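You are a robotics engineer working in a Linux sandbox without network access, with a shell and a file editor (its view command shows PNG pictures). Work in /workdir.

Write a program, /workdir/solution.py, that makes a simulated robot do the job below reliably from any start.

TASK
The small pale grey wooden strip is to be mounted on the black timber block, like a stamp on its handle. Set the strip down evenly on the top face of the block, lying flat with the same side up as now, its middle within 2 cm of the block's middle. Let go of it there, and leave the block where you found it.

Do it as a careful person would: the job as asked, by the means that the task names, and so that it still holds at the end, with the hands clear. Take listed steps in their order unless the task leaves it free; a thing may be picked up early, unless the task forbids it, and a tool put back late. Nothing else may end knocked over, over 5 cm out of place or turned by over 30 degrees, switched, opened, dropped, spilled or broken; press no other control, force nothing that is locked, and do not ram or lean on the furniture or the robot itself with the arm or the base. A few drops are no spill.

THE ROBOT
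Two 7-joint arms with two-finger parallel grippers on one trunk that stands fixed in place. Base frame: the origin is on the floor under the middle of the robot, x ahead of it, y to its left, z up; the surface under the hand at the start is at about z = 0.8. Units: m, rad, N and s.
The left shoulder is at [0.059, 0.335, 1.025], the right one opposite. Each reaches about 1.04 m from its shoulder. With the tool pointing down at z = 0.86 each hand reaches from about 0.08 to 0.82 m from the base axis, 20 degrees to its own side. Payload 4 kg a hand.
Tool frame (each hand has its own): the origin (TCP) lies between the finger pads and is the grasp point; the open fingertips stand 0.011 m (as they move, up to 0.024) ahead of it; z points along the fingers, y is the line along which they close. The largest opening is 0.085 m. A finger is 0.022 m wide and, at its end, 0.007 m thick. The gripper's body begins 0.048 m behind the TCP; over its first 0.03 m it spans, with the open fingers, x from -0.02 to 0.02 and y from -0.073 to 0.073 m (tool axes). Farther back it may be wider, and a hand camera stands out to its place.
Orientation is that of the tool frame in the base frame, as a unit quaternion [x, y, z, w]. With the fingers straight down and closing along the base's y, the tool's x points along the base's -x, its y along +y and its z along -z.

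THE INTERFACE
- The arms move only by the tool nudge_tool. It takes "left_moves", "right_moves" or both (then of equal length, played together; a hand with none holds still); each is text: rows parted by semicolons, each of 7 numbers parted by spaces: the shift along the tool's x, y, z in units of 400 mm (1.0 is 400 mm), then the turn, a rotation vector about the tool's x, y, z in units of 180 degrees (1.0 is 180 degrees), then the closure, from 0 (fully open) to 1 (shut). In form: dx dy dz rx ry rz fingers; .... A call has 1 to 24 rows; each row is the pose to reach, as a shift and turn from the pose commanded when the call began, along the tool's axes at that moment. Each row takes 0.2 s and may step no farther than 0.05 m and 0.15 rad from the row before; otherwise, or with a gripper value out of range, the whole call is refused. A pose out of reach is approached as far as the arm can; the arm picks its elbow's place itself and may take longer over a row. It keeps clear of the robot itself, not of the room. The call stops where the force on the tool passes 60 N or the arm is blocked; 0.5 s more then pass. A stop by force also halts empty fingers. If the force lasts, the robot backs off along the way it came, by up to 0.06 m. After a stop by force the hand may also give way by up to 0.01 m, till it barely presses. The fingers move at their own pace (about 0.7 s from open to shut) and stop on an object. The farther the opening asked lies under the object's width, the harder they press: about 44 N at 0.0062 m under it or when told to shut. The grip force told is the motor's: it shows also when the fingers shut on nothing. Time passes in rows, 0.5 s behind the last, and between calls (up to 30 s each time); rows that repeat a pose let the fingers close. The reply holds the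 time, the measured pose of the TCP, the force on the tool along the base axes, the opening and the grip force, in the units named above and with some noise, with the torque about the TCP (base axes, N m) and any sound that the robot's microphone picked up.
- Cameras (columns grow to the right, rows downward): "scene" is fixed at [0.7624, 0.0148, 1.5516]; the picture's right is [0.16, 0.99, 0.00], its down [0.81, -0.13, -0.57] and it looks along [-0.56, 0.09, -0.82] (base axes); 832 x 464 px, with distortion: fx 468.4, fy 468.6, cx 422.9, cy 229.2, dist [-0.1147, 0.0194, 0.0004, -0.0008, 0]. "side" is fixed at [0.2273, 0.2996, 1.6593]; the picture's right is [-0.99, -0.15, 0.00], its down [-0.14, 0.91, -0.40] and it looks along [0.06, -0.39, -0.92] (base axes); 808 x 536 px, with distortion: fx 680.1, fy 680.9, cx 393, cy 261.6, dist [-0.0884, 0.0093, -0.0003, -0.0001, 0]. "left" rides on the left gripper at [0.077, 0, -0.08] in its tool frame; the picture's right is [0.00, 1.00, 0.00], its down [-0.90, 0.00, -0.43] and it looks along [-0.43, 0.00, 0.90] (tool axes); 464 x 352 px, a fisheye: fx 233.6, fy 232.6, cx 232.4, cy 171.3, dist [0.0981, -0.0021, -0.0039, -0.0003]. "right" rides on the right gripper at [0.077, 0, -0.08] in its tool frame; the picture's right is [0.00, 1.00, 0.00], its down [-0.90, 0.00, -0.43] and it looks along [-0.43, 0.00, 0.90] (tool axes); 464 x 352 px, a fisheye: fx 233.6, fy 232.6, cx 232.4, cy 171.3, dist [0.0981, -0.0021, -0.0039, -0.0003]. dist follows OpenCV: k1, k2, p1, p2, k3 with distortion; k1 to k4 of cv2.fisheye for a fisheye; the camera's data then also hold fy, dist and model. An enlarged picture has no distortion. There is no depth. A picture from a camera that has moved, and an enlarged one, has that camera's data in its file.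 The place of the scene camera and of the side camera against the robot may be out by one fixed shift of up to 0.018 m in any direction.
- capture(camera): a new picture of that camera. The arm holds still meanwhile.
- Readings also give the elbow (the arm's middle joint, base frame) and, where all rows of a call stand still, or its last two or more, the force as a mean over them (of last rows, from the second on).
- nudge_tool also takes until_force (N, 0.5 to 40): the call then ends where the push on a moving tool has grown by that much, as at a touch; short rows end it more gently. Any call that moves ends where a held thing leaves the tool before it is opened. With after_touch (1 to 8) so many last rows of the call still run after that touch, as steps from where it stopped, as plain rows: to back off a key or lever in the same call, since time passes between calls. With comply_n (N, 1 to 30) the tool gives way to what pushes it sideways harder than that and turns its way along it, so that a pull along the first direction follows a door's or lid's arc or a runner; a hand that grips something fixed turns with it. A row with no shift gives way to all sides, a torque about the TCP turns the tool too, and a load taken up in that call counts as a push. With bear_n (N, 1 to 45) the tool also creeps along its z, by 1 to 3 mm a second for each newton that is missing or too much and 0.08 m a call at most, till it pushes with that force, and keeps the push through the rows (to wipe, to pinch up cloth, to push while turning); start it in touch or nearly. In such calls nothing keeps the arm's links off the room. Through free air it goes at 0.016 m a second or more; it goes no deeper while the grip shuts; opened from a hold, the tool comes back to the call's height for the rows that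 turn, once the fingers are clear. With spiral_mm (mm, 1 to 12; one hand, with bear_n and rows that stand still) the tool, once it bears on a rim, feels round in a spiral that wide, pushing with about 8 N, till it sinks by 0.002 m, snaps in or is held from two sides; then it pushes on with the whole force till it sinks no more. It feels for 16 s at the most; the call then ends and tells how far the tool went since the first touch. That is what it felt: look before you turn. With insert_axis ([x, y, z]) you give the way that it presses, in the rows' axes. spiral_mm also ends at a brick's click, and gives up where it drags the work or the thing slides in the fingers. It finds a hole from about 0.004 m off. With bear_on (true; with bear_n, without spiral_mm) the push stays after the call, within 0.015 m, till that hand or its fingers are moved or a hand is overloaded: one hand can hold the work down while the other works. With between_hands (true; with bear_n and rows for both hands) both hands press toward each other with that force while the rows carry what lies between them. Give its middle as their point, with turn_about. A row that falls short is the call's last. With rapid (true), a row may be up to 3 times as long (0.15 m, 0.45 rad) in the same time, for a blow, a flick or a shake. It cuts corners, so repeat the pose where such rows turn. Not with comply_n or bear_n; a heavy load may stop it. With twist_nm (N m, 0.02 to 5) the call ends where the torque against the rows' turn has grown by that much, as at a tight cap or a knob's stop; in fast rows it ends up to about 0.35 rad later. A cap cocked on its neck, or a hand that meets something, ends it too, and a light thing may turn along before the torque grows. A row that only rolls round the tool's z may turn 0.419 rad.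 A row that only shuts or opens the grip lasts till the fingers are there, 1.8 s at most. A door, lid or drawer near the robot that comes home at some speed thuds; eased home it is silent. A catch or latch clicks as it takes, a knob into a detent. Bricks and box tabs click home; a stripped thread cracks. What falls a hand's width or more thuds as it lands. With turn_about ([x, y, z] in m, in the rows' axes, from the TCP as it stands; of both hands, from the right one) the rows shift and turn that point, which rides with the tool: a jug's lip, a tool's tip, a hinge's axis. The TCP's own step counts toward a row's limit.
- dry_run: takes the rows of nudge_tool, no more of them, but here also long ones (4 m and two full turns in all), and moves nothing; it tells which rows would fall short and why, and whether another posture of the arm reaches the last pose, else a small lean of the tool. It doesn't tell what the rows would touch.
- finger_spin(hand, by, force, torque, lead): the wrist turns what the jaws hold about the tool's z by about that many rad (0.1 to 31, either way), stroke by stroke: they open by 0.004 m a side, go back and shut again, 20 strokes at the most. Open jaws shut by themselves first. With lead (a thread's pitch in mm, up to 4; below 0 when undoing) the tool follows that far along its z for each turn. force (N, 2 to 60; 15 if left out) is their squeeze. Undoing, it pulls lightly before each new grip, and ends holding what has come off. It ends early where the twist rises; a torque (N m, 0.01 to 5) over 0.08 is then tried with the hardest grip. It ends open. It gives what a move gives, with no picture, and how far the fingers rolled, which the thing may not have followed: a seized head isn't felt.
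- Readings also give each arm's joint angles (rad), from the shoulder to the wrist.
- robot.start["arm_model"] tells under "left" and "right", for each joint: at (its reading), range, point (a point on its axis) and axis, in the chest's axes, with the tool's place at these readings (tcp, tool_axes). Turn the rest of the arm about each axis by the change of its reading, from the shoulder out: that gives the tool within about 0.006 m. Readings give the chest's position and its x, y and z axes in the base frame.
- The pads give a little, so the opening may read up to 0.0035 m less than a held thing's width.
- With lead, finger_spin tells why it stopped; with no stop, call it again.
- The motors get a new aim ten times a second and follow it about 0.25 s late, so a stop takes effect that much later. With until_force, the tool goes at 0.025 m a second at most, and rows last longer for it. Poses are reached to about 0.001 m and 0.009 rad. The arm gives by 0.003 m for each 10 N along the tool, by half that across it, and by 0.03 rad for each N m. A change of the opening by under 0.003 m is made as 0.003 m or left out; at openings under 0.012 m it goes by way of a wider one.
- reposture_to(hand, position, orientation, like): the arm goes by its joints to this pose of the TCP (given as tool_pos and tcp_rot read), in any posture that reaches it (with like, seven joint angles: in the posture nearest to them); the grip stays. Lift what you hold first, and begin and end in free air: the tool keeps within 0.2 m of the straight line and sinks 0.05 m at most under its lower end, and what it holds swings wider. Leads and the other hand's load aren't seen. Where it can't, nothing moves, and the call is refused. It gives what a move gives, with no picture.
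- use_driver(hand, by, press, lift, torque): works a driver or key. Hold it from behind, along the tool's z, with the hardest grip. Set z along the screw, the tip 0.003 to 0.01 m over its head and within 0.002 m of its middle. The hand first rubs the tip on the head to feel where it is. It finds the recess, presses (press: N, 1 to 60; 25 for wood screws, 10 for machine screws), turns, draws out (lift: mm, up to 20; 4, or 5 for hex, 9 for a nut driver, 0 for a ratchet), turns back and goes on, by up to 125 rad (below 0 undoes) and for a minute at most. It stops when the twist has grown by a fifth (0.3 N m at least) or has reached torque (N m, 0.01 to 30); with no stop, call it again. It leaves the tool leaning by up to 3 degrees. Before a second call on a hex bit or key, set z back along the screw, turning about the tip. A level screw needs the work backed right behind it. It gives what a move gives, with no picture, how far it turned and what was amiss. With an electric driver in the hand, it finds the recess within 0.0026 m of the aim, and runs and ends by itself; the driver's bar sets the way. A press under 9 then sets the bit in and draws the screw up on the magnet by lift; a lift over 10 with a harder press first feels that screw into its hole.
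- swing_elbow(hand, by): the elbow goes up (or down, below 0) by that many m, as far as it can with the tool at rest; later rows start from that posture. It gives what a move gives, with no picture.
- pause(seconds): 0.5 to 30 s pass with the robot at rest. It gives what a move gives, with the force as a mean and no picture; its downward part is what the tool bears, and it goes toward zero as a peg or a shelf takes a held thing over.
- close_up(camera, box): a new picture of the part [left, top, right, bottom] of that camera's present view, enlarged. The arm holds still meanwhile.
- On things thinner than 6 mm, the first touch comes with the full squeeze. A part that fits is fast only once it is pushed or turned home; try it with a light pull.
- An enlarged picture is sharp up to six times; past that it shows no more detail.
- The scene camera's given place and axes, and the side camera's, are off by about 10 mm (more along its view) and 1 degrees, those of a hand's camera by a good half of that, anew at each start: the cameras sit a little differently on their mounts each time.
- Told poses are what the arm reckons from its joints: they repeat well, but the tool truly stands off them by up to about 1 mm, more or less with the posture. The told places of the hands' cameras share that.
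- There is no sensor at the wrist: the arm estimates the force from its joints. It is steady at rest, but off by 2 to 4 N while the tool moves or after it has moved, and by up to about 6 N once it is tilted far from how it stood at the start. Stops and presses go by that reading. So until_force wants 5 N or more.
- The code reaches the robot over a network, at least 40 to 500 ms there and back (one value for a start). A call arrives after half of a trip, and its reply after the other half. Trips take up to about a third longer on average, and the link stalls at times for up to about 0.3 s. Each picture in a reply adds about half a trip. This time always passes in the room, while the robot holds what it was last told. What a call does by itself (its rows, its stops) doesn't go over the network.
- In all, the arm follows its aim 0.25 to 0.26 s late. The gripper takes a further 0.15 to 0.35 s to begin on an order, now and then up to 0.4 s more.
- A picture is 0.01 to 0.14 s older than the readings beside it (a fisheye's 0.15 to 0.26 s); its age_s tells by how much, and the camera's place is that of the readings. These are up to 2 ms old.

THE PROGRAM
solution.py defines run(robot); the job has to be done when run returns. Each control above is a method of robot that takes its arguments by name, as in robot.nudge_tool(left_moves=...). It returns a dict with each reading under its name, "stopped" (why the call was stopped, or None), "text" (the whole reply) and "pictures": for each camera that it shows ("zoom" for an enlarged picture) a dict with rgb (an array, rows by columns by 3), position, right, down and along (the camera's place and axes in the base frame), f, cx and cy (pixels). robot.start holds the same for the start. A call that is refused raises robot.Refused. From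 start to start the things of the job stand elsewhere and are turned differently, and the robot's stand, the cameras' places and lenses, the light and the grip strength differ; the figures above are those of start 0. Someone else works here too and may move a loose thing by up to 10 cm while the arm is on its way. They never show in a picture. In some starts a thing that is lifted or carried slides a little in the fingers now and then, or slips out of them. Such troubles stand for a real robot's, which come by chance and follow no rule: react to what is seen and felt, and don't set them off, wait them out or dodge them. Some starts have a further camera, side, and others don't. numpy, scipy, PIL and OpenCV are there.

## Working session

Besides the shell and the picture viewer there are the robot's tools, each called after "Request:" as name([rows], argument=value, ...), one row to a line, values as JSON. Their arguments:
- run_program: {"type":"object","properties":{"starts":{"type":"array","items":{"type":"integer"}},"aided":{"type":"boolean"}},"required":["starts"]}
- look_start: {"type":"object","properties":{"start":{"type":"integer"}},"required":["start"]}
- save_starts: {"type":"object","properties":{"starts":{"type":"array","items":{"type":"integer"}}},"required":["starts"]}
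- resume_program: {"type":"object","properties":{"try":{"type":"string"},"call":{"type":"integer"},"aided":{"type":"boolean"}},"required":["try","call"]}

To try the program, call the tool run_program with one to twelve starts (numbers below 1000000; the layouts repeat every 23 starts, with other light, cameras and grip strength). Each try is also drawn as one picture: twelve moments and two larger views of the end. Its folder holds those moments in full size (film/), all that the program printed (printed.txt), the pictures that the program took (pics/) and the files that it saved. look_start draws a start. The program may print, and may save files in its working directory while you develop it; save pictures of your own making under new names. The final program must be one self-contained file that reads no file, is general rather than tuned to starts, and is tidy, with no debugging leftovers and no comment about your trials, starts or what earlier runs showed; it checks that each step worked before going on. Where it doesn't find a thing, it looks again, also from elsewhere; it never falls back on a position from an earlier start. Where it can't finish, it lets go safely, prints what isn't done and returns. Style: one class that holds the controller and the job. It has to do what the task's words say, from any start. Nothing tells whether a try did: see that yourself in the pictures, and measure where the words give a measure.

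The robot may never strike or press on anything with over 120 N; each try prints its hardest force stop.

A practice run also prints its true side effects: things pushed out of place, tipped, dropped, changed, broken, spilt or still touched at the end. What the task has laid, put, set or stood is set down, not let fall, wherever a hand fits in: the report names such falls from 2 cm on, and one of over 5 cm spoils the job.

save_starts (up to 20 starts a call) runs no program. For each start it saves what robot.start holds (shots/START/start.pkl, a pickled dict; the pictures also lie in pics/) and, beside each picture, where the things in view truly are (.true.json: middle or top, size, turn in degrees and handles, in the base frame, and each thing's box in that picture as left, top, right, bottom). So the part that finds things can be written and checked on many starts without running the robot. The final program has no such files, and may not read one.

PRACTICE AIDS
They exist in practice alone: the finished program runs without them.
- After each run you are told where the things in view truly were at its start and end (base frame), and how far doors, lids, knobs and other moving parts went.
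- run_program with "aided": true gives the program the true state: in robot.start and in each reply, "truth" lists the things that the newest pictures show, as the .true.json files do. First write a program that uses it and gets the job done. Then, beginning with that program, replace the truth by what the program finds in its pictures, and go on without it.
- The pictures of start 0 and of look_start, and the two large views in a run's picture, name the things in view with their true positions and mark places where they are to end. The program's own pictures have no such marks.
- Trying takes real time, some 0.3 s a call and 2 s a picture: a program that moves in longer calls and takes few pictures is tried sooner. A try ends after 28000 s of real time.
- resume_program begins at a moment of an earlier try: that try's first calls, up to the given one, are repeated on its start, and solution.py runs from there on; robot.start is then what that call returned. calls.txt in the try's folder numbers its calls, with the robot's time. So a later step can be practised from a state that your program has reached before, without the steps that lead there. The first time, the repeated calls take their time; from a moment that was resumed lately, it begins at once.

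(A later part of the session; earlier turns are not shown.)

Request:
run_program(starts=[81,82,83,84,85,86,87,88,89,90,91,100])

```text
start 81: the program ran to its end; ended at 67 s after 34 calls; force stops 0; side effects: none; picture: runs/029_start81/film.png
truly, at the start (base frame, m): wooden packer middle [0.293, 0.04, 0.808], turned 90.0 degrees; timber offcut middle [0.503, -0.046, 0.818], turned 20.0 degrees; nut driver middle [0.478, 0.172, 0.816], turned 94.0 degrees; gauge coupler first cam lever middle [0.459, 0.391, 0.818], turned to 0.0 degrees (shut 0.0, open 125.0); gauge coupler second cam lever middle [0.51, 0.393, 0.818], turned to 0.0 degrees (shut 0.0, open 125.0); gauge coupler middle [0.482, 0.44, 0.827], turned -177.0 degrees; test valve lever middle [0.466, 0.465, 0.845], turned to 0.0 degrees (shut 0.0, open 90.0); pump outlet clamp screw middle [0.584, -0.006, 0.855], turned to 630.0 degrees (shut 0.0, open 720.0); strainer hose clamp screw middle [0.737, 0.365, 0.842], turned to 630.0 degrees (shut 0.0, open 720.0); inlet hose middle [0.753, 0.208, 0.819]; hose clamp middle [0.621, 0.467, 0.809], turned 100.0 degrees; spare clamp screw middle [0.56, 0.496, 0.809], turned to 0.0 degrees (shut 0.0, open 720.0); spare clamp screw middle [0.607, 0.479, 0.809], turned to 0.0 degrees (shut 0.0, open 720.0); hose clamp middle [0.572, 0.511, 0.809], turned -170.0 degrees; strainer bowl middle [0.728, 0.455, 0.875], turned 90.0 degrees; clamp tray middle [0.6, 0.515, 0.815], turned 90.0 degrees
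truly, at the end (base frame, m): wooden packer middle [0.502, -0.046, 0.844], turned 97.0 degrees; timber offcut middle [0.503, -0.046, 0.818], turned 20.0 degrees; pump outlet clamp screw middle [0.584, -0.006, 0.855], turned to 630.0 degrees (shut 0.0, open 720.0); nut driver middle [0.478, 0.172, 0.816], turned 94.0 degrees; outlet hose middle [0.697, -0.102, 0.85]; pump wire middle [0.691, -0.132, 0.824]; pump inlet clamp screw middle [0.745, 0.052, 0.843], turned to 630.0 degrees (shut 0.0, open 720.0); inlet hose middle [0.753, 0.208, 0.819]; rear clamp screw middle [0.831, -0.14, 0.83], turned to 0.0 degrees (shut 0.0, open 1980.0); gauge coupler first cam lever middle [0.459, 0.391, 0.818], turned to 0.0 degrees (shut 0.0, open 125.0); gauge coupler second cam lever middle [0.51, 0.393, 0.818], turned to 0.0 degrees (shut 0.0, open 125.0); front clamp screw middle [0.845, -0.149, 0.806], turned to 0.0 degrees (shut 0.0, open 720.0); cam adapter middle [0.853, -0.158, 0.818], turned 85.0 degrees; gauge coupler middle [0.482, 0.44, 0.827], turned -177.0 degrees
truly, parts that move: gauge coupler first cam lever turns from 0 (shut) to 125 (open) degrees: 0 at the start, 0 to 0 on the way, 0 at the end; gauge coupler second cam lever turns from 0 (shut) to 125 (open) degrees: 0 at the start, 0 to 0 on the way, 0 at the end; test valve lever turns from 0 (shut) to 90 (open) degrees: 0 at the start, 0 to 0 on the way, 0 at the end; pump outlet clamp screw turns from 0 (shut) to 720 (open) degrees: 630 at the start, 630 to 630 on the way, 630 at the end; strainer hose clamp screw turns from 0 (shut) to 720 (open) degrees: 630 at the start, 630 to 630 on the way, 630 at the end; spare clamp screw turns from 0 (shut) to 720 (open) degrees: 0 at the start, 0 to 0 on the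 way, 0 at the end; spare clamp screw turns from 0 (shut) to 720 (open) degrees: 0 at the start, 0 to 0 on the way, 0 at the end; rear clamp screw turns from 0 (shut) to 1980 (open) degrees: 0 at the start, 0 to 0 on the way, 0 at the end
The strip lies on the middle of the block.

start 82: the program ran to its end; ended at 106 s after 62 calls; force stops 0; side effects: none; picture: runs/029_start82/film.png
truly, at the start (base frame, m): wooden packer middle [0.282, 0.162, 0.808], turned 90.0 degrees; timber offcut middle [0.467, -0.176, 0.818], turned 105.0 degrees; nut driver middle [0.528, 0.122, 0.816], turned 94.0 degrees; gauge coupler first cam lever middle [0.509, 0.341, 0.818], turned to 0.0 degrees (shut 0.0, open 125.0); gauge coupler second cam lever middle [0.56, 0.343, 0.818], turned to 0.0 degrees (shut 0.0, open 125.0); gauge coupler middle [0.532, 0.39, 0.827], turned -177.0 degrees; test valve lever middle [0.516, 0.415, 0.845], turned to 0.0 degrees (shut 0.0, open 90.0); outlet hose middle [0.747, -0.152, 0.85]; pump wire middle [0.741, -0.182, 0.824]
truly, at the end (base frame, m): wooden packer middle [0.468, -0.175, 0.844], turned 2.0 degrees; timber offcut middle [0.467, -0.176, 0.818], turned 105.0 degrees; pump outlet clamp screw middle [0.634, -0.056, 0.855], turned to 630.0 degrees (shut 0.0, open 720.0); outlet hose middle [0.747, -0.152, 0.85]; pump wire middle [0.741, -0.182, 0.824]; nut driver middle [0.528, 0.122, 0.816], turned 94.0 degrees; rear clamp screw middle [0.881, -0.19, 0.83], turned to 0.0 degrees (shut 0.0, open 1980.0)
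truly, parts that move: gauge coupler first cam lever turns from 0 (shut) to 125 (open) degrees: 0 at the start, 0 to 0 on the way, 0 at the end; gauge coupler second cam lever turns from 0 (shut) to 125 (open) degrees: 0 at the start, 0 to 0 on the way, 0 at the end; test valve lever turns from 0 (shut) to 90 (open) degrees: 0 at the start, 0 to 0 on the way, 0 at the end; pump outlet clamp screw turns from 0 (shut) to 720 (open) degrees: 630 at the start, 630 to 630 on the way, 630 at the end; rear clamp screw turns from 0 (shut) to 1980 (open) degrees: 0 at the start, 0 to 0 on the way, 0 at the end; gauge needle turns from 0 (shut) to 270 (open) degrees: 0 at the start, 0 to 0 on the way, 0 at the end; dust cap second cam lever turns from 0 (shut) to 125 (open) degrees: -0 at the start, -0 to -0 on the way, -0 at the end; dust cap first cam lever turns from 0 (shut) to 125 (open) degrees: -0 at the start, -0 to -0 on the way, -0 at the end
The strip lies on the middle of the block.

start 83: the program ran to its end; ended at 73 s after 45 calls; force stops 0; side effects: none; picture: runs/029_start83/film.png
truly, at the start (base frame, m): wooden packer middle [0.324, -0.046, 0.808], turned 90.0 degrees; timber offcut middle [0.402, -0.112, 0.818], turned -8.0 degrees; nut driver middle [0.478, 0.172, 0.816], turned 94.0 degrees; pump outlet clamp screw middle [0.584, -0.006, 0.855], turned to 630.0 degrees (shut 0.0, open 720.0); inlet hose middle [0.753, 0.208, 0.819]; gauge coupler second cam lever middle [0.51, 0.393, 0.818], turned to 0.0 degrees (shut 0.0, open 125.0); gauge coupler first cam lever middle [0.459, 0.391, 0.818], turned to 0.0 degrees (shut 0.0, open 125.0); gauge needle middle [0.483, 0.419, 0.855], turned to 0.0 degrees (shut 0.0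, open 270.0); outlet hose middle [0.697, -0.102, 0.85]; gauge coupler middle [0.482, 0.44, 0.827], turned -177.0 degrees; pump wire middle [0.691, -0.132, 0.824]; test valve lever middle [0.466, 0.465, 0.845], turned to 0.0 degrees (shut 0.0, open 90.0); hose clamp middle [0.621, 0.467, 0.809], turned 100.0 degrees; strainer bowl middle [0.728, 0.455, 0.875], turned 90.0 degrees; spare clamp screw middle [0.607, 0.479, 0.809], turned to 0.0 degrees (shut 0.0, open 720.0); spare clamp screw middle [0.56, 0.496, 0.809], turned to 0.0 degrees (shut 0.0, open 720.0)
truly, at the end (base frame, m): wooden packer middle [0.402, -0.113, 0.844], turned 70.0 degrees; timber offcut middle [0.402, -0.112, 0.818], turned -8.0 degrees; pump outlet clamp screw middle [0.584, -0.006, 0.855], turned to 630.0 degrees (shut 0.0, open 720.0); nut driver middle [0.478, 0.172, 0.816], turned 94.0 degrees; outlet hose middle [0.697, -0.102, 0.85]; pump wire middle [0.691, -0.132, 0.824]
truly, parts that move: pump outlet clamp screw turns from 0 (shut) to 720 (open) degrees: 630 at the start, 630 to 630 on the way, 630 at the end; gauge coupler second cam lever turns from 0 (shut) to 125 (open) degrees: 0 at the start, 0 to 0 on the way, 0 at the end; gauge coupler first cam lever turns from 0 (shut) to 125 (open) degrees: 0 at the start, 0 to 0 on the way, 0 at the end; gauge needle turns from 0 (shut) to 270 (open) degrees: 0 at the start, 0 to 0 on the way, 0 at the end; test valve lever turns from 0 (shut) to 90 (open) degrees: 0 at the start, 0 to 0 on the way, 0 at the end; spare clamp screw turns from 0 (shut) to 720 (open) degrees: 0 at the start, 0 to 0 on the way, 0 at the end; spare clamp screw turns from 0 (shut) to 720 (open) degrees: 0 at the start, 0 to 0 on the way, 0 at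 the end; rear clamp screw turns from 0 (shut) to 1980 (open) degrees: 0 at the start, 0 to 0 on the way, 0 at the end
The strip lies on the middle of the block.

start 84: the program ran to its end; ended at 86 s after 45 calls; force stops 0; side effects: none; picture: runs/029_start84/film.png
truly, at the start (base frame, m): wooden packer middle [0.362, 0.077, 0.808], turned 90.0 degrees; timber offcut middle [0.607, -0.119, 0.818], turned -162.0 degrees; nut driver middle [0.528, 0.122, 0.816], turned 94.0 degrees; gauge coupler first cam lever middle [0.509, 0.341, 0.818], turned to 0.0 degrees (shut 0.0, open 125.0); gauge coupler second cam lever middle [0.56, 0.343, 0.818], turned to 0.0 degrees (shut 0.0, open 125.0); gauge coupler middle [0.532, 0.39, 0.827], turned -177.0 degrees; test valve lever middle [0.516, 0.415, 0.845], turned to 0.0 degrees (shut 0.0, open 90.0); pump outlet clamp screw middle [0.634, -0.056, 0.855], turned to 630.0 degrees (shut 0.0, open 720.0); spare clamp screw middle [0.61, 0.446, 0.809], turned to 0.0 degrees (shut 0.0, open 720.0); spare clamp screw middle [0.657, 0.429, 0.809], turned to 0.0 degrees (shut 0.0, open 720.0); hose clamp middle [0.671, 0.417, 0.809], turned 100.0 degrees; hose clamp middle [0.622, 0.461, 0.809], turned -170.0 degrees; strainer hose clamp screw middle [0.787, 0.315, 0.842], turned to 630.0 degrees (shut 0.0, open 720.0); inlet hose middle [0.803, 0.158, 0.819]; clamp tray middle [0.65, 0.465, 0.815], turned 90.0 degrees; strainer bowl middle [0.778, 0.405, 0.875], turned 90.0 degrees
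truly, at the end (base frame, m): wooden packer middle [0.609, -0.118, 0.844], turned 96.0 degrees; timber offcut middle [0.607, -0.119, 0.818], turned -162.0 degrees; pump outlet clamp screw middle [0.634, -0.056, 0.855], turned to 630.0 degrees (shut 0.0, open 720.0); outlet hose middle [0.747, -0.152, 0.85]; pump wire middle [0.741, -0.182, 0.824]; pump inlet clamp screw middle [0.795, 0.002, 0.843], turned to 630.0 degrees (shut 0.0, open 720.0); nut driver middle [0.528, 0.122, 0.816], turned 94.0 degrees; inlet hose middle [0.803, 0.158, 0.819]; rear clamp screw middle [0.881, -0.19, 0.83], turned to 0.0 degrees (shut 0.0, open 1980.0); front clamp screw middle [0.895, -0.199, 0.806], turned to 0.0 degrees (shut 0.0, open 720.0); cam adapter middle [0.903, -0.208, 0.818], turned 85.0 degrees; gauge coupler second cam lever middle [0.56, 0.343, 0.818], turned to 0.0 degrees (shut 0.0, open 125.0); gauge coupler first cam lever middle [0.509, 0.341, 0.818], turned to 0.0 degrees (shut 0.0, open 125.0); spare wire middle [0.966, -0.255, 0.898]; strainer hose clamp screw middle [0.787, 0.315, 0.842], turned to 630.0 degrees (shut 0.0, open 720.0)
truly, parts that move: gauge coupler first cam lever turns from 0 (shut) to 125 (open) degrees: 0 at the start, 0 to 0 on the way, 0 at the end; gauge coupler second cam lever turns from 0 (shut) to 125 (open) degrees: 0 at the start, 0 to 0 on the way, 0 at the end; test valve lever turns from 0 (shut) to 90 (open) degrees: 0 at the start, 0 to 0 on the way, 0 at the end; pump outlet clamp screw turns from 0 (shut) to 720 (open) degrees: 630 at the start, 630 to 630 on the way, 630 at the end; spare clamp screw turns from 0 (shut) to 720 (open) degrees: 0 at the start, 0 to 0 on the way, 0 at the end; spare clamp screw turns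 from 0 (shut) to 720 (open) degrees: 0 at the start, 0 to 0 on the way, 0 at the end; strainer hose clamp screw turns from 0 (shut) to 720 (open) degrees: 630 at the start, 630 to 630 on the way, 630 at the end; pump inlet clamp screw turns from 0 (shut) to 720 (open) degrees: 630 at the start, 630 to 630 on the way, 630 at the end
The strip lies on the middle of the block.

start 85: the program ran to its end; ended at 65 s after 34 calls; force stops 0; side effects: none; picture: runs/029_start85/film.png
truly, at the start (base frame, m): wooden packer middle [0.411, 0.09, 0.808], turned 90.0 degrees; timber offcut middle [0.516, -0.025, 0.818], turned 82.0 degrees; nut driver middle [0.528, 0.222, 0.816], turned 94.0 degrees; pump outlet clamp screw middle [0.634, 0.044, 0.855], turned to 630.0 degrees (shut 0.0, open 720.0); gauge coupler first cam lever middle [0.509, 0.441, 0.818], turned to 0.0 degrees (shut 0.0, open 125.0); gauge needle middle [0.533, 0.469, 0.855], turned to 0.0 degrees (shut 0.0, open 270.0); gauge coupler second cam lever middle [0.56, 0.443, 0.818], turned to 0.0 degrees (shut 0.0, open 125.0); gauge coupler middle [0.532, 0.49, 0.827], turned -177.0 degrees; test valve lever middle [0.516, 0.515, 0.845], turned to 0.0 degrees (shut 0.0, open 90.0); inlet hose middle [0.803, 0.258, 0.819]; outlet hose middle [0.747, -0.052, 0.85]; hose clamp middle [0.671, 0.517, 0.809], turned 100.0 degrees; spare clamp screw middle [0.657, 0.529, 0.809], turned to 0.0 degrees (shut 0.0, open 720.0); pump wire middle [0.741, -0.082, 0.824]; hose clamp middle [0.622, 0.56, 0.809], turned -170.0 degrees; strainer bowl middle [0.778, 0.505, 0.875], turned 90.0 degrees
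truly, at the end (base frame, m): wooden packer middle [0.516, -0.025, 0.844], turned 160.0 degrees; timber offcut middle [0.516, -0.025, 0.818], turned 82.0 degrees; pump outlet clamp screw middle [0.634, 0.044, 0.855], turned to 630.0 degrees (shut 0.0, open 720.0); nut driver middle [0.528, 0.222, 0.816], turned 94.0 degrees; outlet hose middle [0.747, -0.052, 0.85]; pump wire middle [0.741, -0.082, 0.824]; pump inlet clamp screw middle [0.795, 0.102, 0.843], turned to 630.0 degrees (shut 0.0, open 720.0); inlet hose middle [0.803, 0.258, 0.819]; rear clamp screw middle [0.881, -0.09, 0.83], turned to 0.0 degrees (shut 0.0, open 1980.0); gauge coupler first cam lever middle [0.509, 0.441, 0.818], turned to 0.0 degrees (shut 0.0, open 125.0); gauge coupler second cam lever middle [0.56, 0.443, 0.818], turned to 0.0 degrees (shut 0.0, open 125.0)
truly, parts that move: pump outlet clamp screw turns from 0 (shut) to 720 (open) degrees: 630 at the start, 630 to 630 on the way, 630 at the end; gauge coupler first cam lever turns from 0 (shut) to 125 (open) degrees: 0 at the start, 0 to 0 on the way, 0 at the end; gauge needle turns from 0 (shut) to 270 (open) degrees: 0 at the start, 0 to 0 on the way, 0 at the end; gauge coupler second cam lever turns from 0 (shut) to 125 (open) degrees: 0 at the start, 0 to 0 on the way, 0 at the end; test valve lever turns from 0 (shut) to 90 (open) degrees: 0 at the start, 0 to 0 on the way, 0 at the end; spare clamp screw turns from 0 (shut) to 720 (open) degrees: 0 at the start, 0 to 0 on the way, 0 at the end; pump inlet clamp screw turns from 0 (shut) to 720 (open) degrees: 630 at the start, 630 to 630 on the way, 630 at the end; rear clamp screw turns from 0 (shut) to 1980 (open) degrees: 0 at the start, 0 to 0 on the way, 0 at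 the end
The strip lies on the middle of the block.

start 86: the program ran to its end; ended at 349 s after 188 calls; force stops 0; side effects: none; picture: runs/029_start86/film.png
truly, at the start (base frame, m): wooden packer middle [0.316, -0.18, 0.808], turned 90.0 degrees; timber offcut middle [0.486, -0.17, 0.818], turned 56.0 degrees; outlet hose middle [0.697, -0.152, 0.85]; pump inlet clamp screw middle [0.745, 0.002, 0.843], turned to 630.0 degrees (shut 0.0, open 720.0); nut driver middle [0.478, 0.122, 0.816], turned 94.0 degrees; pump wire middle [0.691, -0.182, 0.824]; inlet hose middle [0.753, 0.158, 0.819]; rear clamp screw middle [0.831, -0.19, 0.83], turned to 0.0 degrees (shut 0.0, open 1980.0); gauge coupler second cam lever middle [0.51, 0.343, 0.818], turned to 0.0 degrees (shut 0.0, open 125.0); gauge coupler first cam lever middle [0.459, 0.341, 0.818], turned to 0.0 degrees (shut 0.0, open 125.0)
truly, at the end (base frame, m): wooden packer middle [0.317, -0.181, 0.808], turned 87.0 degrees; timber offcut middle [0.486, -0.17, 0.818], turned 56.0 degrees; pump wire middle [0.691, -0.182, 0.824]; outlet hose middle [0.697, -0.152, 0.85]; nut driver middle [0.478, 0.122, 0.816], turned 94.0 degrees
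truly, parts that move: pump inlet clamp screw turns from 0 (shut) to 720 (open) degrees: 630 at the start, 630 to 630 on the way, 630 at the end; rear clamp screw turns from 0 (shut) to 1980 (open) degrees: 0 at the start, 0 to 0 on the way, 0 at the end; gauge coupler second cam lever turns from 0 (shut) to 125 (open) degrees: 0 at the start, 0 to 0 on the way, 0 at the end; gauge coupler first cam lever turns from 0 (shut) to 125 (open) degrees: 0 at the start, 0 to 0 on the way, 0 at the end; test valve lever turns from 0 (shut) to 90 (open) degrees: 0 at the start, 0 to 0 on the way, 0 at the end; spare clamp screw turns from 0 (shut) to 720 (open) degrees: 0 at the start, 0 to 0 on the way, 0 at the end; strainer hose clamp screw turns from 0 (shut) to 720 (open) degrees: 630 at the start, 630 to 630 on the way, 630 at the end; spare clamp screw turns from 0 (shut) to 720 (open) degrees: 0 at the start, 0 to 0 on the way, 0 at the end
Not done, the strip is not mounted: the strip did not come to lie on the middle of the block.

start 87: the program ran to its end; ended at 67 s after 35 calls; force stops 0; side effects: none; picture: runs/029_start87/film.png
truly, at the start (base frame, m): wooden packer middle [0.417, -0.14, 0.808], turned 90.0 degrees; timber offcut middle [0.681, -0.306, 0.818], turned -166.0 degrees; nut driver middle [0.628, 0.022, 0.816], turned 94.0 degrees; pump outlet clamp screw middle [0.734, -0.156, 0.855], turned to 630.0 degrees (shut 0.0, open 720.0); gauge coupler first cam lever middle [0.609, 0.241, 0.818], turned to 0.0 degrees (shut 0.0, open 125.0); gauge coupler second cam lever middle [0.66, 0.243, 0.818], turned to 0.0 degrees (shut 0.0, open 125.0); gauge coupler middle [0.632, 0.29, 0.827], turned -177.0 degrees;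 outlet hose middle [0.847, -0.252, 0.85]; test valve lever middle [0.616, 0.315, 0.845], turned to 0.0 degrees (shut 0.0, open 90.0)
truly, at the end (base frame, m): wooden packer middle [0.683, -0.308, 0.844], turned 41.0 degrees; timber offcut middle [0.681, -0.306, 0.818], turned -166.0 degrees; pump outlet clamp screw middle [0.734, -0.156, 0.855], turned to 630.0 degrees (shut 0.0, open 720.0); outlet hose middle [0.847, -0.252, 0.85]; pump wire middle [0.841, -0.282, 0.824]; pump inlet clamp screw middle [0.895, -0.098, 0.843], turned to 630.0 degrees (shut 0.0, open 720.0); nut driver middle [0.628, 0.022, 0.816], turned 94.0 degrees; rear clamp screw middle [0.981, -0.29, 0.83], turned to 0.0 degrees (shut 0.0, open 1980.0); front clamp screw middle [0.995, -0.298, 0.806], turned to 0.0 degrees (shut 0.0, open 720.0); cam adapter middle [1.003, -0.308, 0.818], turned 85.0 degrees; inlet hose middle [0.903, 0.058, 0.819]; spare wire middle [1.066, -0.355, 0.898]
truly, parts that move: pump outlet clamp screw turns from 0 (shut) to 720 (open) degrees: 630 at the start, 630 to 630 on the way, 630 at the end; gauge coupler first cam lever turns from 0 (shut) to 125 (open) degrees: 0 at the start, 0 to 0 on the way, 0 at the end; gauge coupler second cam lever turns from 0 (shut) to 125 (open) degrees: 0 at the start, 0 to 0 on the way, 0 at the end; test valve lever turns from 0 (shut) to 90 (open) degrees: 0 at the start, 0 to 0 on the way, 0 at the end; spare clamp screw turns from 0 (shut) to 720 (open) degrees: 0 at the start, 0 to 0 on the way, 0 at the end; rear clamp screw turns from 0 (shut) to 1980 (open) degrees: 0 at the start, 0 to 0 on the way, 0 at the end; front clamp screw turns from 0 (shut) to 720 (open) degrees: 0 at the start, 0 to 0 on the way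, 0 at the end; pump inlet clamp screw turns from 0 (shut) to 720 (open) degrees: 630 at the start, 630 to 630 on the way, 630 at the end
The strip lies on the middle of the block.

start 88: the program ran to its end; ended at 103 s after 60 calls; force stops 0; side effects: none; picture: runs/029_start88/film.png
truly, at the start (base frame, m): wooden packer middle [0.28, 0.053, 0.808], turned 90.0 degrees; timber offcut middle [0.468, -0.064, 0.818], turned 49.0 degrees; nut driver middle [0.478, 0.172, 0.816], turned 94.0 degrees; gauge coupler first cam lever middle [0.459, 0.391, 0.818], turned to 0.0 degrees (shut 0.0, open 125.0); gauge coupler second cam lever middle [0.51, 0.393, 0.818], turned to 0.0 degrees (shut 0.0, open 125.0); gauge coupler middle [0.482, 0.44, 0.827], turned -177.0 degrees; test valve lever middle [0.466, 0.465, 0.845], turned to 0.0 degrees (shut 0.0, open 90.0); outlet hose middle [0.697, -0.102, 0.85]; pump wire middle [0.691, -0.132, 0.824]; inlet hose middle [0.753, 0.208, 0.819]; strainer hose clamp screw middle [0.737, 0.365, 0.842], turned to 630.0 degrees (shut 0.0, open 720.0)
truly, at the end (base frame, m): wooden packer middle [0.465, -0.067, 0.844], turned -54.0 degrees; timber offcut middle [0.468, -0.064, 0.818], turned 49.0 degrees; pump outlet clamp screw middle [0.584, -0.006, 0.855], turned to 630.0 degrees (shut 0.0, open 720.0); nut driver middle [0.478, 0.172, 0.816], turned 94.0 degrees; outlet hose middle [0.697, -0.102, 0.85]; pump wire middle [0.691, -0.132, 0.824]; pump inlet clamp screw middle [0.745, 0.052, 0.843], turned to 630.0 degrees (shut 0.0, open 720.0); inlet hose middle [0.753, 0.208, 0.819]; gauge coupler first cam lever middle [0.459, 0.391, 0.818], turned to 0.0 degrees (shut 0.0, open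 125.0); rear clamp screw middle [0.831, -0.14, 0.83], turned to 0.0 degrees (shut 0.0, open 1980.0); gauge coupler second cam lever middle [0.51, 0.393, 0.818], turned to 0.0 degrees (shut 0.0, open 125.0); front clamp screw middle [0.845, -0.149, 0.806], turned to 0.0 degrees (shut 0.0, open 720.0)
truly, parts that move: gauge coupler first cam lever turns from 0 (shut) to 125 (open) degrees: 0 at the start, 0 to 0 on the way, 0 at the end; gauge coupler second cam lever turns from 0 (shut) to 125 (open) degrees: 0 at the start, 0 to 0 on the way, 0 at the end; test valve lever turns from 0 (shut) to 90 (open) degrees: 0 at the start, 0 to 0 on the way, 0 at the end; strainer hose clamp screw turns from 0 (shut) to 720 (open) degrees: 630 at the start, 630 to 630 on the way, 630 at the end; pump outlet clamp screw turns from 0 (shut) to 720 (open) degrees: 630 at the start, 630 to 630 on the way, 630 at the end; pump inlet clamp screw turns from 0 (shut) to 720 (open) degrees: 630 at the start, 630 to 630 on the way, 630 at the end; rear clamp screw turns from 0 (shut) to 1980 (open) degrees: 0 at the start, 0 to 0 on the way, 0 at the end; front clamp screw turns from 0 (shut) to 720 (open) degrees: 0 at the start, 0 to 0 on the way, 0 at the end
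The strip lies on the middle of the block.

start 89: the program ran to its end; ended at 102 s after 40 calls; force stops 0; side effects: none; picture: runs/029_start89/film.png
truly, at the start (base frame, m): wooden packer middle [0.262, 0.272, 0.808], turned 90.0 degrees; timber offcut middle [0.465, -0.189, 0.818], turned 167.0 degrees; test valve lever middle [0.466, 0.415, 0.845], turned to 0.0 degrees (shut 0.0, open 90.0); gauge coupler second cam lever middle [0.51, 0.343, 0.818], turned to 0.0 degrees (shut 0.0, open 125.0); gauge coupler middle [0.482, 0.39, 0.827], turned -177.0 degrees; gauge coupler first cam lever middle [0.459, 0.341, 0.818], turned to 0.0 degrees (shut 0.0, open 125.0); spare clamp screw middle [0.56, 0.446, 0.809], turned to 0.0 degrees (shut 0.0, open 720.0); spare clamp screw middle [0.607, 0.429, 0.809], turned to 0.0 degrees (shut 0.0, open 720.0); hose clamp middle [0.621, 0.417, 0.809], turned 100.0 degrees; hose clamp middle [0.572, 0.461, 0.809], turned -170.0 degrees; clamp tray middle [0.6, 0.465, 0.815], turned 90.0 degrees; strainer bowl middle [0.728, 0.405, 0.875], turned 90.0 degrees; nut driver middle [0.478, 0.122, 0.816], turned 94.0 degrees; dust cap first cam lever middle [0.498, 0.539, 0.818], turned to -0.0 degrees (shut 0.0, open 125.0); strainer hose clamp screw middle [0.737, 0.315, 0.842], turned to 630.0 degrees (shut 0.0, open 720.0); hose clamp middle [0.621, 0.507, 0.809], turned -70.0 degrees
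truly, at the end (base frame, m): wooden packer middle [0.336, 0.096, 0.808], turned -102.0 degrees; timber offcut middle [0.465, -0.189, 0.818], turned 167.0 degrees; nut driver middle [0.478, 0.122, 0.816], turned 94.0 degrees; gauge coupler first cam lever middle [0.459, 0.341, 0.818], turned to 0.0 degrees (shut 0.0, open 125.0); pump outlet clamp screw middle [0.584, -0.056, 0.855], turned to 630.0 degrees (shut 0.0, open 720.0); gauge coupler second cam lever middle [0.51, 0.343, 0.818], turned to 0.0 degrees (shut 0.0, open 125.0); gauge coupler middle [0.482, 0.39, 0.827], turned -177.0 degrees; test valve lever middle [0.466, 0.415, 0.845], turned to 0.0 degrees (shut 0.0, open 90.0)
truly, parts that move: test valve lever turns from 0 (shut) to 90 (open) degrees: 0 at the start, 0 to 0 on the way, 0 at the end; gauge coupler second cam lever turns from 0 (shut) to 125 (open) degrees: 0 at the start, 0 to 0 on the way, 0 at the end; gauge coupler first cam lever turns from 0 (shut) to 125 (open) degrees: 0 at the start, 0 to 0 on the way, 0 at the end; spare clamp screw turns from 0 (shut) to 720 (open) degrees: 0 at the start, 0 to 0 on the way, 0 at the end; spare clamp screw turns from 0 (shut) to 720 (open) degrees: 0 at the start, 0 to 0 on the way, 0 at the end; dust cap first cam lever turns from 0 (shut) to 125 (open) degrees: -0 at the start, -0 to -0 on the way, -0 at the end; strainer hose clamp screw turns from 0 (shut) to 720 (open) degrees: 630 at the start, 630 to 630 on the way, 630 at the end; pump outlet clamp screw turns from 0 (shut) to 720 (open) degrees: 630 at the start, 630 to 630 on the way, 630 at the end
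Not done, the strip is not mounted: it found no way there; nothing moved.

start 90: the program ran to its end; ended at 72 s after 37 calls; force stops 0; side effects: none; picture: runs/029_start90/film.png
truly, at the start (base frame, m): wooden packer middle [0.253, 0.086, 0.808], turned 90.0 degrees; timber offcut middle [0.558, 0.123, 0.818], turned -81.0 degrees; test valve lever middle [0.466, 0.465, 0.845], turned to 0.0 degrees (shut 0.0, open 90.0); spare clamp screw middle [0.56, 0.496, 0.809], turned to 0.0 degrees (shut 0.0, open 720.0); gauge coupler middle [0.482, 0.44, 0.827], turned -177.0 degrees; hose clamp middle [0.572, 0.511, 0.809], turned -170.0 degrees; spare clamp screw middle [0.607, 0.479, 0.809], turned to 0.0 degrees (shut 0.0, open 720.0); gauge coupler second cam lever middle [0.51, 0.393, 0.818], turned to 0.0 degrees (shut 0.0, open 125.0); clamp tray middle [0.6, 0.515, 0.815], turned 90.0 degrees; hose clamp middle [0.621, 0.467, 0.809], turned 100.0 degrees; pump outlet clamp screw middle [0.584, -0.006, 0.855], turned to 630.0 degrees (shut 0.0, open 720.0); gauge coupler first cam lever middle [0.459, 0.391, 0.818], turned to 0.0 degrees (shut 0.0, open 125.0); hose clamp middle [0.621, 0.557, 0.809], turned -70.0 degrees; strainer bowl middle [0.728, 0.455, 0.875], turned 90.0 degrees; supply valve lever middle [0.705, 0.545, 0.864], turned to 0.0 degrees (shut 0.0, open 90.0); dust cap first cam lever middle [0.498, 0.589, 0.818], turned to -0.0 degrees (shut 0.0, open 125.0)
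truly, at the end (base frame, m): wooden packer middle [0.559, 0.121, 0.844], turned -3.0 degrees; timber offcut middle [0.558, 0.123, 0.818], turned -81.0 degrees; nut driver middle [0.478, 0.172, 0.816], turned 94.0 degrees; pump outlet clamp screw middle [0.584, -0.006, 0.855], turned to 630.0 degrees (shut 0.0, open 720.0); gauge coupler second cam lever middle [0.51, 0.393, 0.818], turned to 0.0 degrees (shut 0.0, open 125.0); gauge coupler first cam lever middle [0.459, 0.391, 0.818], turned to 0.0 degrees (shut 0.0, open 125.0); inlet hose middle [0.753, 0.208, 0.819]; pump inlet clamp screw middle [0.745, 0.052, 0.843], turned to 630.0 degrees (shut 0.0, open 720.0); gauge coupler middle [0.482, 0.44, 0.827], turned -177.0 degrees; strainer hose clamp screw middle [0.737, 0.365, 0.842], turned to 630.0 degrees (shut 0.0, open 720.0); test valve lever middle [0.466, 0.465, 0.845], turned to 0.0 degrees (shut 0.0, open 90.0); outlet hose middle [0.697, -0.102, 0.85]; hose clamp middle [0.621, 0.467, 0.809], turned 100.0 degrees; spare clamp screw middle [0.607, 0.479, 0.809], turned to 0.0 degrees (shut 0.0, open 720.0); strainer bowl middle [0.728, 0.455, 0.875], turned 90.0 degrees; pump wire middle [0.691, -0.132, 0.824]
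truly, parts that move: test valve lever turns from 0 (shut) to 90 (open) degrees: 0 at the start, 0 to 0 on the way, 0 at the end; spare clamp screw turns from 0 (shut) to 720 (open) degrees: 0 at the start, 0 to 0 on the way, 0 at the end; spare clamp screw turns from 0 (shut) to 720 (open) degrees: 0 at the start, 0 to 0 on the way, 0 at the end; gauge coupler second cam lever turns from 0 (shut) to 125 (open) degrees: 0 at the start, 0 to 0 on the way, 0 at the end; pump outlet clamp screw turns from 0 (shut) to 720 (open) degrees: 630 at the start, 630 to 630 on the way, 630 at the end; gauge coupler first cam lever turns from 0 (shut) to 125 (open) degrees: 0 at the start, 0 to 0 on the way, 0 at the end; supply valve lever turns from 0 (shut) to 90 (open) degrees: 0 at the start, 0 to 0 on the way, 0 at the end; dust cap first cam lever turns from 0 (shut) to 125 (open) degrees: -0 at the start, -0 to -0 on the way, -0 at the end
The strip lies on the middle of the block.

start 91: the program ran to its end; ended at 63 s after 35 calls; force stops 0; side effects: none; picture: runs/029_start91/film.png
truly, at the start (base frame, m): wooden packer middle [0.435, 0.161, 0.808], turned 90.0 degrees; timber offcut middle [0.504, -0.047, 0.818], turned 89.0 degrees; nut driver middle [0.528, 0.222, 0.816], turned 94.0 degrees; gauge coupler first cam lever middle [0.509, 0.441, 0.818], turned to 0.0 degrees (shut 0.0, open 125.0); gauge coupler second cam lever middle [0.56, 0.443, 0.818], turned to 0.0 degrees (shut 0.0, open 125.0); gauge coupler middle [0.532, 0.49, 0.827], turned -177.0 degrees; test valve lever middle [0.516, 0.515, 0.845], turned to 0.0 degrees (shut 0.0, open 90.0); pump outlet clamp screw middle [0.634, 0.044, 0.855], turned to 630.0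 degrees (shut 0.0, open 720.0); spare clamp screw middle [0.61, 0.546, 0.809], turned to 0.0 degrees (shut 0.0, open 720.0); spare clamp screw middle [0.657, 0.529, 0.809], turned to 0.0 degrees (shut 0.0, open 720.0); hose clamp middle [0.671, 0.517, 0.809], turned 100.0 degrees; hose clamp middle [0.622, 0.561, 0.809], turned -170.0 degrees; inlet hose middle [0.803, 0.258, 0.819]; strainer bowl middle [0.778, 0.505, 0.875], turned 90.0 degrees; clamp tray middle [0.65, 0.565, 0.815], turned 90.0 degrees; dust cap first cam lever middle [0.548, 0.639, 0.818], turned to -0.0 degrees (shut 0.0, open 125.0)
truly, at the end (base frame, m): wooden packer middle [0.505, -0.048, 0.844], turned 167.0 degrees; timber offcut middle [0.504, -0.047, 0.818], turned 89.0 degrees; pump outlet clamp screw middle [0.634, 0.044, 0.855], turned to 630.0 degrees (shut 0.0, open 720.0); outlet hose middle [0.747, -0.052, 0.85]; nut driver middle [0.528, 0.222, 0.816], turned 94.0 degrees; pump wire middle [0.741, -0.082, 0.824]; inlet hose middle [0.803, 0.258, 0.819]; rear clamp screw middle [0.881, -0.09, 0.83], turned to 0.0 degrees (shut 0.0, open 1980.0)
truly, parts that move: gauge coupler first cam lever turns from 0 (shut) to 125 (open) degrees: 0 at the start, 0 to 0 on the way, 0 at the end; gauge coupler second cam lever turns from 0 (shut) to 125 (open) degrees: 0 at the start, 0 to 0 on the way, 0 at the end; test valve lever turns from 0 (shut) to 90 (open) degrees: 0 at the start, 0 to 0 on the way, 0 at the end; pump outlet clamp screw turns from 0 (shut) to 720 (open) degrees: 630 at the start, 630 to 630 on the way, 630 at the end; spare clamp screw turns from 0 (shut) to 720 (open) degrees: 0 at the start, 0 to 0 on the way, 0 at the end; spare clamp screw turns from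 0 (shut) to 720 (open) degrees: 0 at the start, 0 to 0 on the way, 0 at the end; dust cap first cam lever turns from 0 (shut) to 125 (open) degrees: -0 at the start, -0 to -0 on the way, -0 at the end; pump inlet clamp screw turns from 0 (shut) to 720 (open) degrees: 630 at the start, 630 to 630 on the way, 630 at the end
The strip lies on the middle of the block.

start 100: the program ran to its end; ended at 76 s after 45 calls; force stops 0; side effects: none; picture: runs/029_start100/film.png
truly, at the start (base frame, m): wooden packer middle [0.369, -0.032, 0.808], turned 90.0 degrees; timber offcut middle [0.531, -0.005, 0.818], turned 23.0 degrees; nut driver middle [0.528, 0.172, 0.816], turned 94.0 degrees; gauge needle middle [0.533, 0.419, 0.855], turned to 0.0 degrees (shut 0.0, open 270.0); gauge coupler first cam lever middle [0.509, 0.391, 0.818], turned to 0.0 degrees (shut 0.0, open 125.0); gauge coupler second cam lever middle [0.56, 0.393, 0.818], turned to 0.0 degrees (shut 0.0, open 125.0); gauge coupler middle [0.532, 0.44, 0.827], turned -177.0 degrees; test valve lever middle [0.516, 0.465, 0.845], turned to 0.0 degrees (shut 0.0, open 90.0); outlet hose middle [0.747, -0.102, 0.85]; pump wire middle [0.741, -0.132, 0.824]
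truly, at the end (base frame, m): wooden packer middle [0.53, -0.005, 0.844], turned 101.0 degrees; timber offcut middle [0.531, -0.005, 0.818], turned 23.0 degrees; pump outlet clamp screw middle [0.634, -0.006, 0.855], turned to 630.0 degrees (shut 0.0, open 720.0); nut driver middle [0.528, 0.172, 0.816], turned 94.0 degrees; outlet hose middle [0.747, -0.102, 0.85]; pump inlet clamp screw middle [0.795, 0.052, 0.843], turned to 630.0 degrees (shut 0.0, open 720.0); pump wire middle [0.741, -0.132, 0.824]; inlet hose middle [0.803, 0.208, 0.819]; gauge coupler first cam lever middle [0.509, 0.391, 0.818], turned to 0.0 degrees (shut 0.0, open 125.0); gauge coupler second cam lever middle [0.56, 0.393, 0.818], turned to 0.0 degrees (shut 0.0, open 125.0); gauge needle middle [0.533, 0.419, 0.855], turned to 0.0 degrees (shut 0.0, open 270.0); gauge coupler middle [0.532, 0.44, 0.827], turned -177.0 degrees; test valve lever middle [0.516, 0.465, 0.845], turned to 0.0 degrees (shut 0.0, open 90.0); strainer hose clamp screw middle [0.787, 0.364, 0.842], turned to 630.0 degrees (shut 0.0, open 720.0); rear clamp screw middle [0.881, -0.14, 0.83], turned to 0.0 degrees (shut 0.0, open 1980.0)
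truly, parts that move: gauge needle turns from 0 (shut) to 270 (open) degrees: 0 at the start, 0 to 0 on the way, 0 at the end; gauge coupler first cam lever turns from 0 (shut) to 125 (open) degrees: 0 at the start, 0 to 0 on the way, 0 at the end; gauge coupler second cam lever turns from 0 (shut) to 125 (open) degrees: 0 at the start, 0 to 0 on the way, 0 at the end; test valve lever turns from 0 (shut) to 90 (open) degrees: 0 at the start, 0 to 0 on the way, 0 at the end; pump inlet clamp screw turns from 0 (shut) to 720 (open) degrees: 630 at the start, 630 to 630 on the way, 630 at the end; pump outlet clamp screw turns from 0 (shut) to 720 (open) degrees: 630 at the start, 630 to 630 on the way, 630 at the end; strainer hose clamp screw turns from 0 (shut) to 720 (open) degrees: 630 at the start, 630 to 630 on the way, 630 at the end; rear clamp screw turns from 0 (shut) to 1980 (open) degrees: 0 at the start, 0 to 0 on the way, 0 at the end
The strip lies on the middle of the block.
```

View /workdir/runs/029_start86/film.png

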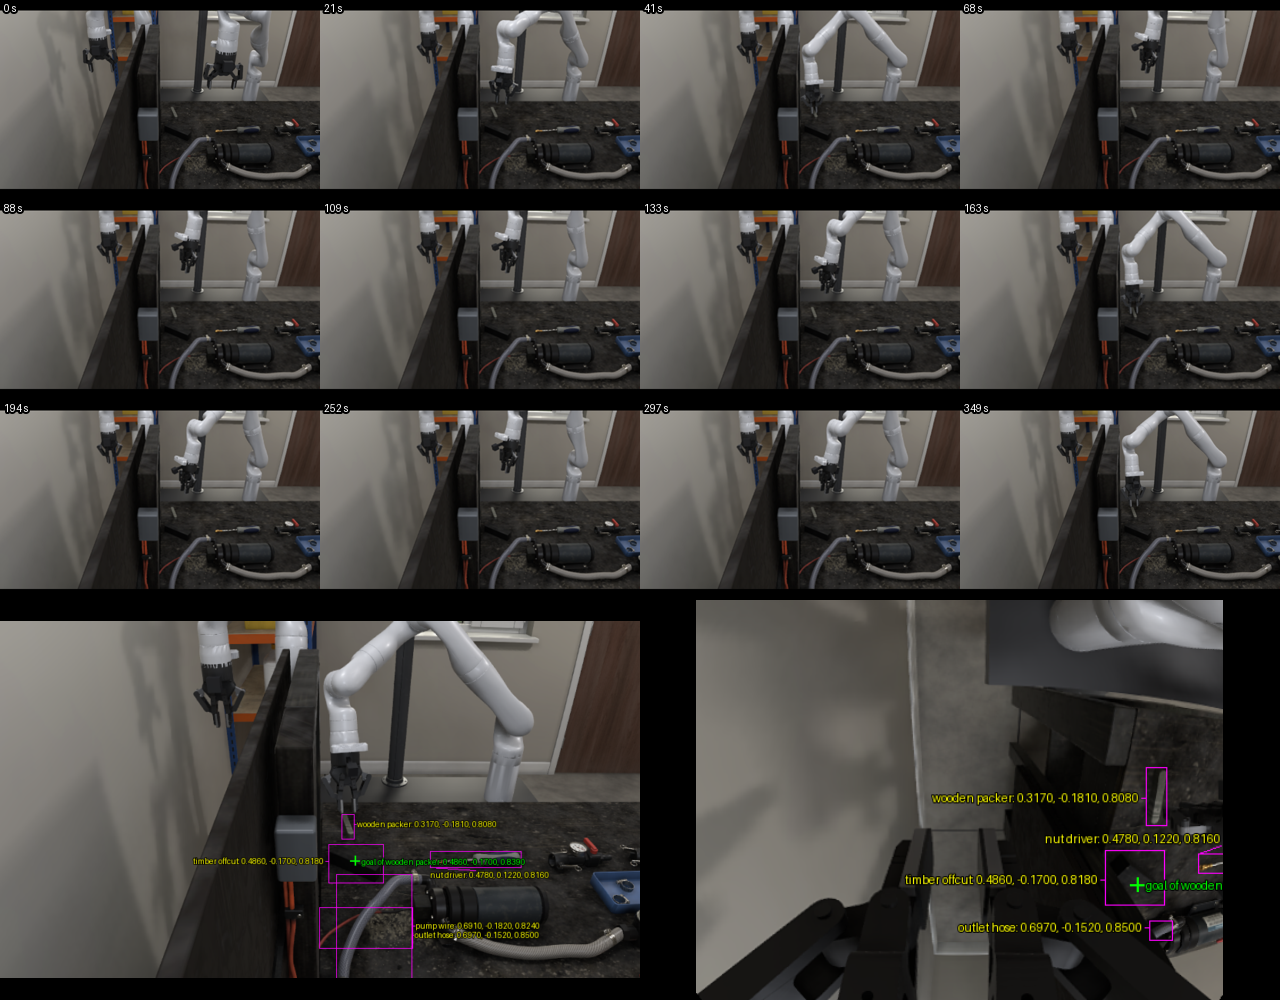

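```bash
cd /workdir && awk '{printf "%s:%s ", $2,$4}' runs/029_start86/calls.txt | cut -c1-1400; echo; echo; awk '{printf "%s/%s:%s ", $1,$2,$4}' runs/029_start89/calls.txt; cat main.py dev_tail.py > solution.py
```

```text
1.3:nudge_tool 2.3:swing_elbow 4.8:nudge_tool 7.4:nudge_tool 7.6:capture 11.2:nudge_tool 11.5:capture 15.2:nudge_tool 15.4:capture 20.8:nudge_tool 21.0:capture 24.5:nudge_tool 24.8:capture 29.6:nudge_tool 29.8:capture 30.6:capture 31.0:close_up 35.2:nudge_tool 35.4:capture 39.5:nudge_tool 39.7:capture 41.4:nudge_tool 42.8:nudge_tool 47.3:nudge_tool 47.6:capture 51.4:nudge_tool 51.6:capture 52.3:capture 52.6:close_up 57.0:nudge_tool 57.3:capture 61.3:nudge_tool 61.6:capture 63.6:nudge_tool 67.8:nudge_tool 68.0:capture 71.7:nudge_tool 72.0:capture 72.7:capture 73.1:close_up 77.5:nudge_tool 77.7:capture 81.8:nudge_tool 82.0:capture 84.1:nudge_tool 88.2:nudge_tool 88.5:capture 92.3:nudge_tool 92.5:capture 93.3:capture 93.7:close_up 97.9:nudge_tool 98.1:capture 102.2:nudge_tool 102.4:capture 104.5:nudge_tool 108.6:nudge_tool 108.9:capture 112.6:nudge_tool 112.8:capture 113.5:capture 113.9:close_up 118.0:nudge_tool 118.3:capture 122.3:nudge_tool 122.5:capture 124.6:nudge_tool 128.8:nudge_tool 129.0:capture 132.7:nudge_tool 132.9:capture 133.6:capture 134.0:close_up 138.4:nudge_tool 138.6:capture 142.6:nudge_tool 142.8:capture 144.9:nudge_tool 149.1:nudge_tool 149.3:capture 153.1:nudge_tool 153.3:capture 154.0:capture 154.4:close_up 158.8:nudge_tool 159.0:capture 163.1:nudge_tool 163.3:capture 165.4:nudge_tool 169.6:nudge_tool 169.8:capture 173.6:nudge_tool 173.8:capture 174.6:capture


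1/2.0:nudge_tool 2/4.1:swing_elbow 3/8.6:nudge_tool 4/9.7:nudge_tool 5/14.3:nudge_tool 6/17.8:nudge_tool 7/18.2:capture 8/22.1:nudge_tool 9/22.6:capture 10/26.6:nudge_tool 11/27.0:capture 12/33.2:nudge_tool 13/35.7:nudge_tool 14/36.1:capture 15/39.8:nudge_tool 16/40.2:capture 17/46.4:nudge_tool 18/48.5:nudge_tool 19/49.0:capture 20/50.0:capture 21/50.5:close_up 22/55.5:nudge_tool 23/58.9:nudge_tool 24/59.3:capture 25/63.7:nudge_tool 26/64.1:capture 27/66.1:nudge_tool 28/68.1:nudge_tool 29/73.2:nudge_tool 30/76.5:nudge_tool 31/77.9:nudge_tool 32/80.0:nudge_tool 33/83.9:nudge_tool 34/89.4:nudge_tool 35/92.2:nudge_tool 36/95.2:nudge_tool 37/96.8:nudge_tool 38/99.8:nudge_tool 39/102.0:nudge_tool 
```

Request:
run_program(starts=[86,89])

```text
start 86: the program ran to its end; ended at 70 s after 37 calls; force stops 0; side effects: none; picture: runs/030_start86/film.png
truly, at the start (base frame, m): wooden packer middle [0.316, -0.18, 0.808], turned 90.0 degrees; timber offcut middle [0.486, -0.17, 0.818], turned 56.0 degrees; outlet hose middle [0.697, -0.152, 0.85]; pump inlet clamp screw middle [0.745, 0.002, 0.843], turned to 630.0 degrees (shut 0.0, open 720.0); nut driver middle [0.478, 0.122, 0.816], turned 94.0 degrees; pump wire middle [0.691, -0.182, 0.824]; inlet hose middle [0.753, 0.158, 0.819]; rear clamp screw middle [0.831, -0.19, 0.83], turned to 0.0 degrees (shut 0.0, open 1980.0); gauge coupler second cam lever middle [0.51, 0.343, 0.818], turned to 0.0 degrees (shut 0.0, open 125.0); gauge coupler first cam lever middle [0.459, 0.341, 0.818], turned to 0.0 degrees (shut 0.0, open 125.0)
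truly, at the end (base frame, m): wooden packer middle [0.483, -0.174, 0.844], turned -47.0 degrees; timber offcut middle [0.486, -0.17, 0.818], turned 56.0 degrees; pump outlet clamp screw middle [0.584, -0.056, 0.855], turned to 630.0 degrees (shut 0.0, open 720.0); outlet hose middle [0.697, -0.152, 0.85]; pump wire middle [0.691, -0.182, 0.824]; nut driver middle [0.478, 0.122, 0.816], turned 94.0 degrees; pump inlet clamp screw middle [0.745, 0.002, 0.843], turned to 630.0 degrees (shut 0.0, open 720.0); rear clamp screw middle [0.831, -0.19, 0.83], turned to 0.0 degrees (shut 0.0, open 1980.0); inlet hose middle [0.753, 0.158, 0.819]; cam adapter middle [0.853, -0.208, 0.818], turned 85.0 degrees
truly, parts that move: pump inlet clamp screw turns from 0 (shut) to 720 (open) degrees: 630 at the start, 630 to 630 on the way, 630 at the end; rear clamp screw turns from 0 (shut) to 1980 (open) degrees: 0 at the start, 0 to 0 on the way, 0 at the end; gauge coupler second cam lever turns from 0 (shut) to 125 (open) degrees: 0 at the start, 0 to 0 on the way, 0 at the end; gauge coupler first cam lever turns from 0 (shut) to 125 (open) degrees: 0 at the start, 0 to 0 on the way, 0 at the end; test valve lever turns from 0 (shut) to 90 (open) degrees: 0 at the start, 0 to 0 on the way, 0 at the end; spare clamp screw turns from 0 (shut) to 720 (open) degrees: 0 at the start, 0 to 0 on the way, 0 at the end; strainer hose clamp screw turns from 0 (shut) to 720 (open) degrees: 630 at the start, 630 to 630 on the way, 630 at the end; spare clamp screw turns from 0 (shut) to 720 (open) degrees: 0 at the start, 0 to 0 on the way, 0 at the end
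The strip lies on the middle of the block.

start 89: the program ran to its end; ended at 102 s after 40 calls; force stops 0; side effects: none; picture: runs/030_start89/film.png
truly, at the start (base frame, m): wooden packer middle [0.262, 0.272, 0.808], turned 90.0 degrees; timber offcut middle [0.465, -0.189, 0.818], turned 167.0 degrees; test valve lever middle [0.466, 0.415, 0.845], turned to 0.0 degrees (shut 0.0, open 90.0); gauge coupler second cam lever middle [0.51, 0.343, 0.818], turned to 0.0 degrees (shut 0.0, open 125.0); gauge coupler middle [0.482, 0.39, 0.827], turned -177.0 degrees; gauge coupler first cam lever middle [0.459, 0.341, 0.818], turned to 0.0 degrees (shut 0.0, open 125.0); spare clamp screw middle [0.56, 0.446, 0.809], turned to 0.0 degrees (shut 0.0, open 720.0); spare clamp screw middle [0.607, 0.429, 0.809], turned to 0.0 degrees (shut 0.0, open 720.0); hose clamp middle [0.621, 0.417, 0.809], turned 100.0 degrees; hose clamp middle [0.572, 0.461, 0.809], turned -170.0 degrees; clamp tray middle [0.6, 0.465, 0.815], turned 90.0 degrees; strainer bowl middle [0.728, 0.405, 0.875], turned 90.0 degrees; nut driver middle [0.478, 0.122, 0.816], turned 94.0 degrees; dust cap first cam lever middle [0.498, 0.539, 0.818], turned to -0.0 degrees (shut 0.0, open 125.0); strainer hose clamp screw middle [0.737, 0.315, 0.842], turned to 630.0 degrees (shut 0.0, open 720.0); hose clamp middle [0.621, 0.507, 0.809], turned -70.0 degrees
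truly, at the end (base frame, m): wooden packer middle [0.335, 0.096, 0.808], turned -102.0 degrees; timber offcut middle [0.465, -0.189, 0.818], turned 167.0 degrees; nut driver middle [0.478, 0.122, 0.816], turned 94.0 degrees; gauge coupler first cam lever middle [0.459, 0.341, 0.818], turned to 0.0 degrees (shut 0.0, open 125.0); pump outlet clamp screw middle [0.584, -0.056, 0.855], turned to 630.0 degrees (shut 0.0, open 720.0); gauge coupler second cam lever middle [0.51, 0.343, 0.818], turned to 0.0 degrees (shut 0.0, open 125.0); gauge coupler middle [0.482, 0.39, 0.827], turned -177.0 degrees; test valve lever middle [0.466, 0.415, 0.845], turned to 0.0 degrees (shut 0.0, open 90.0)
truly, parts that move: test valve lever turns from 0 (shut) to 90 (open) degrees: 0 at the start, 0 to 0 on the way, 0 at the end; gauge coupler second cam lever turns from 0 (shut) to 125 (open) degrees: 0 at the start, 0 to 0 on the way, 0 at the end; gauge coupler first cam lever turns from 0 (shut) to 125 (open) degrees: 0 at the start, 0 to 0 on the way, 0 at the end; spare clamp screw turns from 0 (shut) to 720 (open) degrees: 0 at the start, 0 to 0 on the way, 0 at the end; spare clamp screw turns from 0 (shut) to 720 (open) degrees: 0 at the start, 0 to 0 on the way, 0 at the end; dust cap first cam lever turns from 0 (shut) to 125 (open) degrees: -0 at the start, -0 to -0 on the way, -0 at the end; strainer hose clamp screw turns from 0 (shut) to 720 (open) degrees: 630 at the start, 630 to 630 on the way, 630 at the end; pump outlet clamp screw turns from 0 (shut) to 720 (open) degrees: 630 at the start, 630 to 630 on the way, 630 at the end
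Not done, the strip is not mounted: it found no way there; nothing moved.
```

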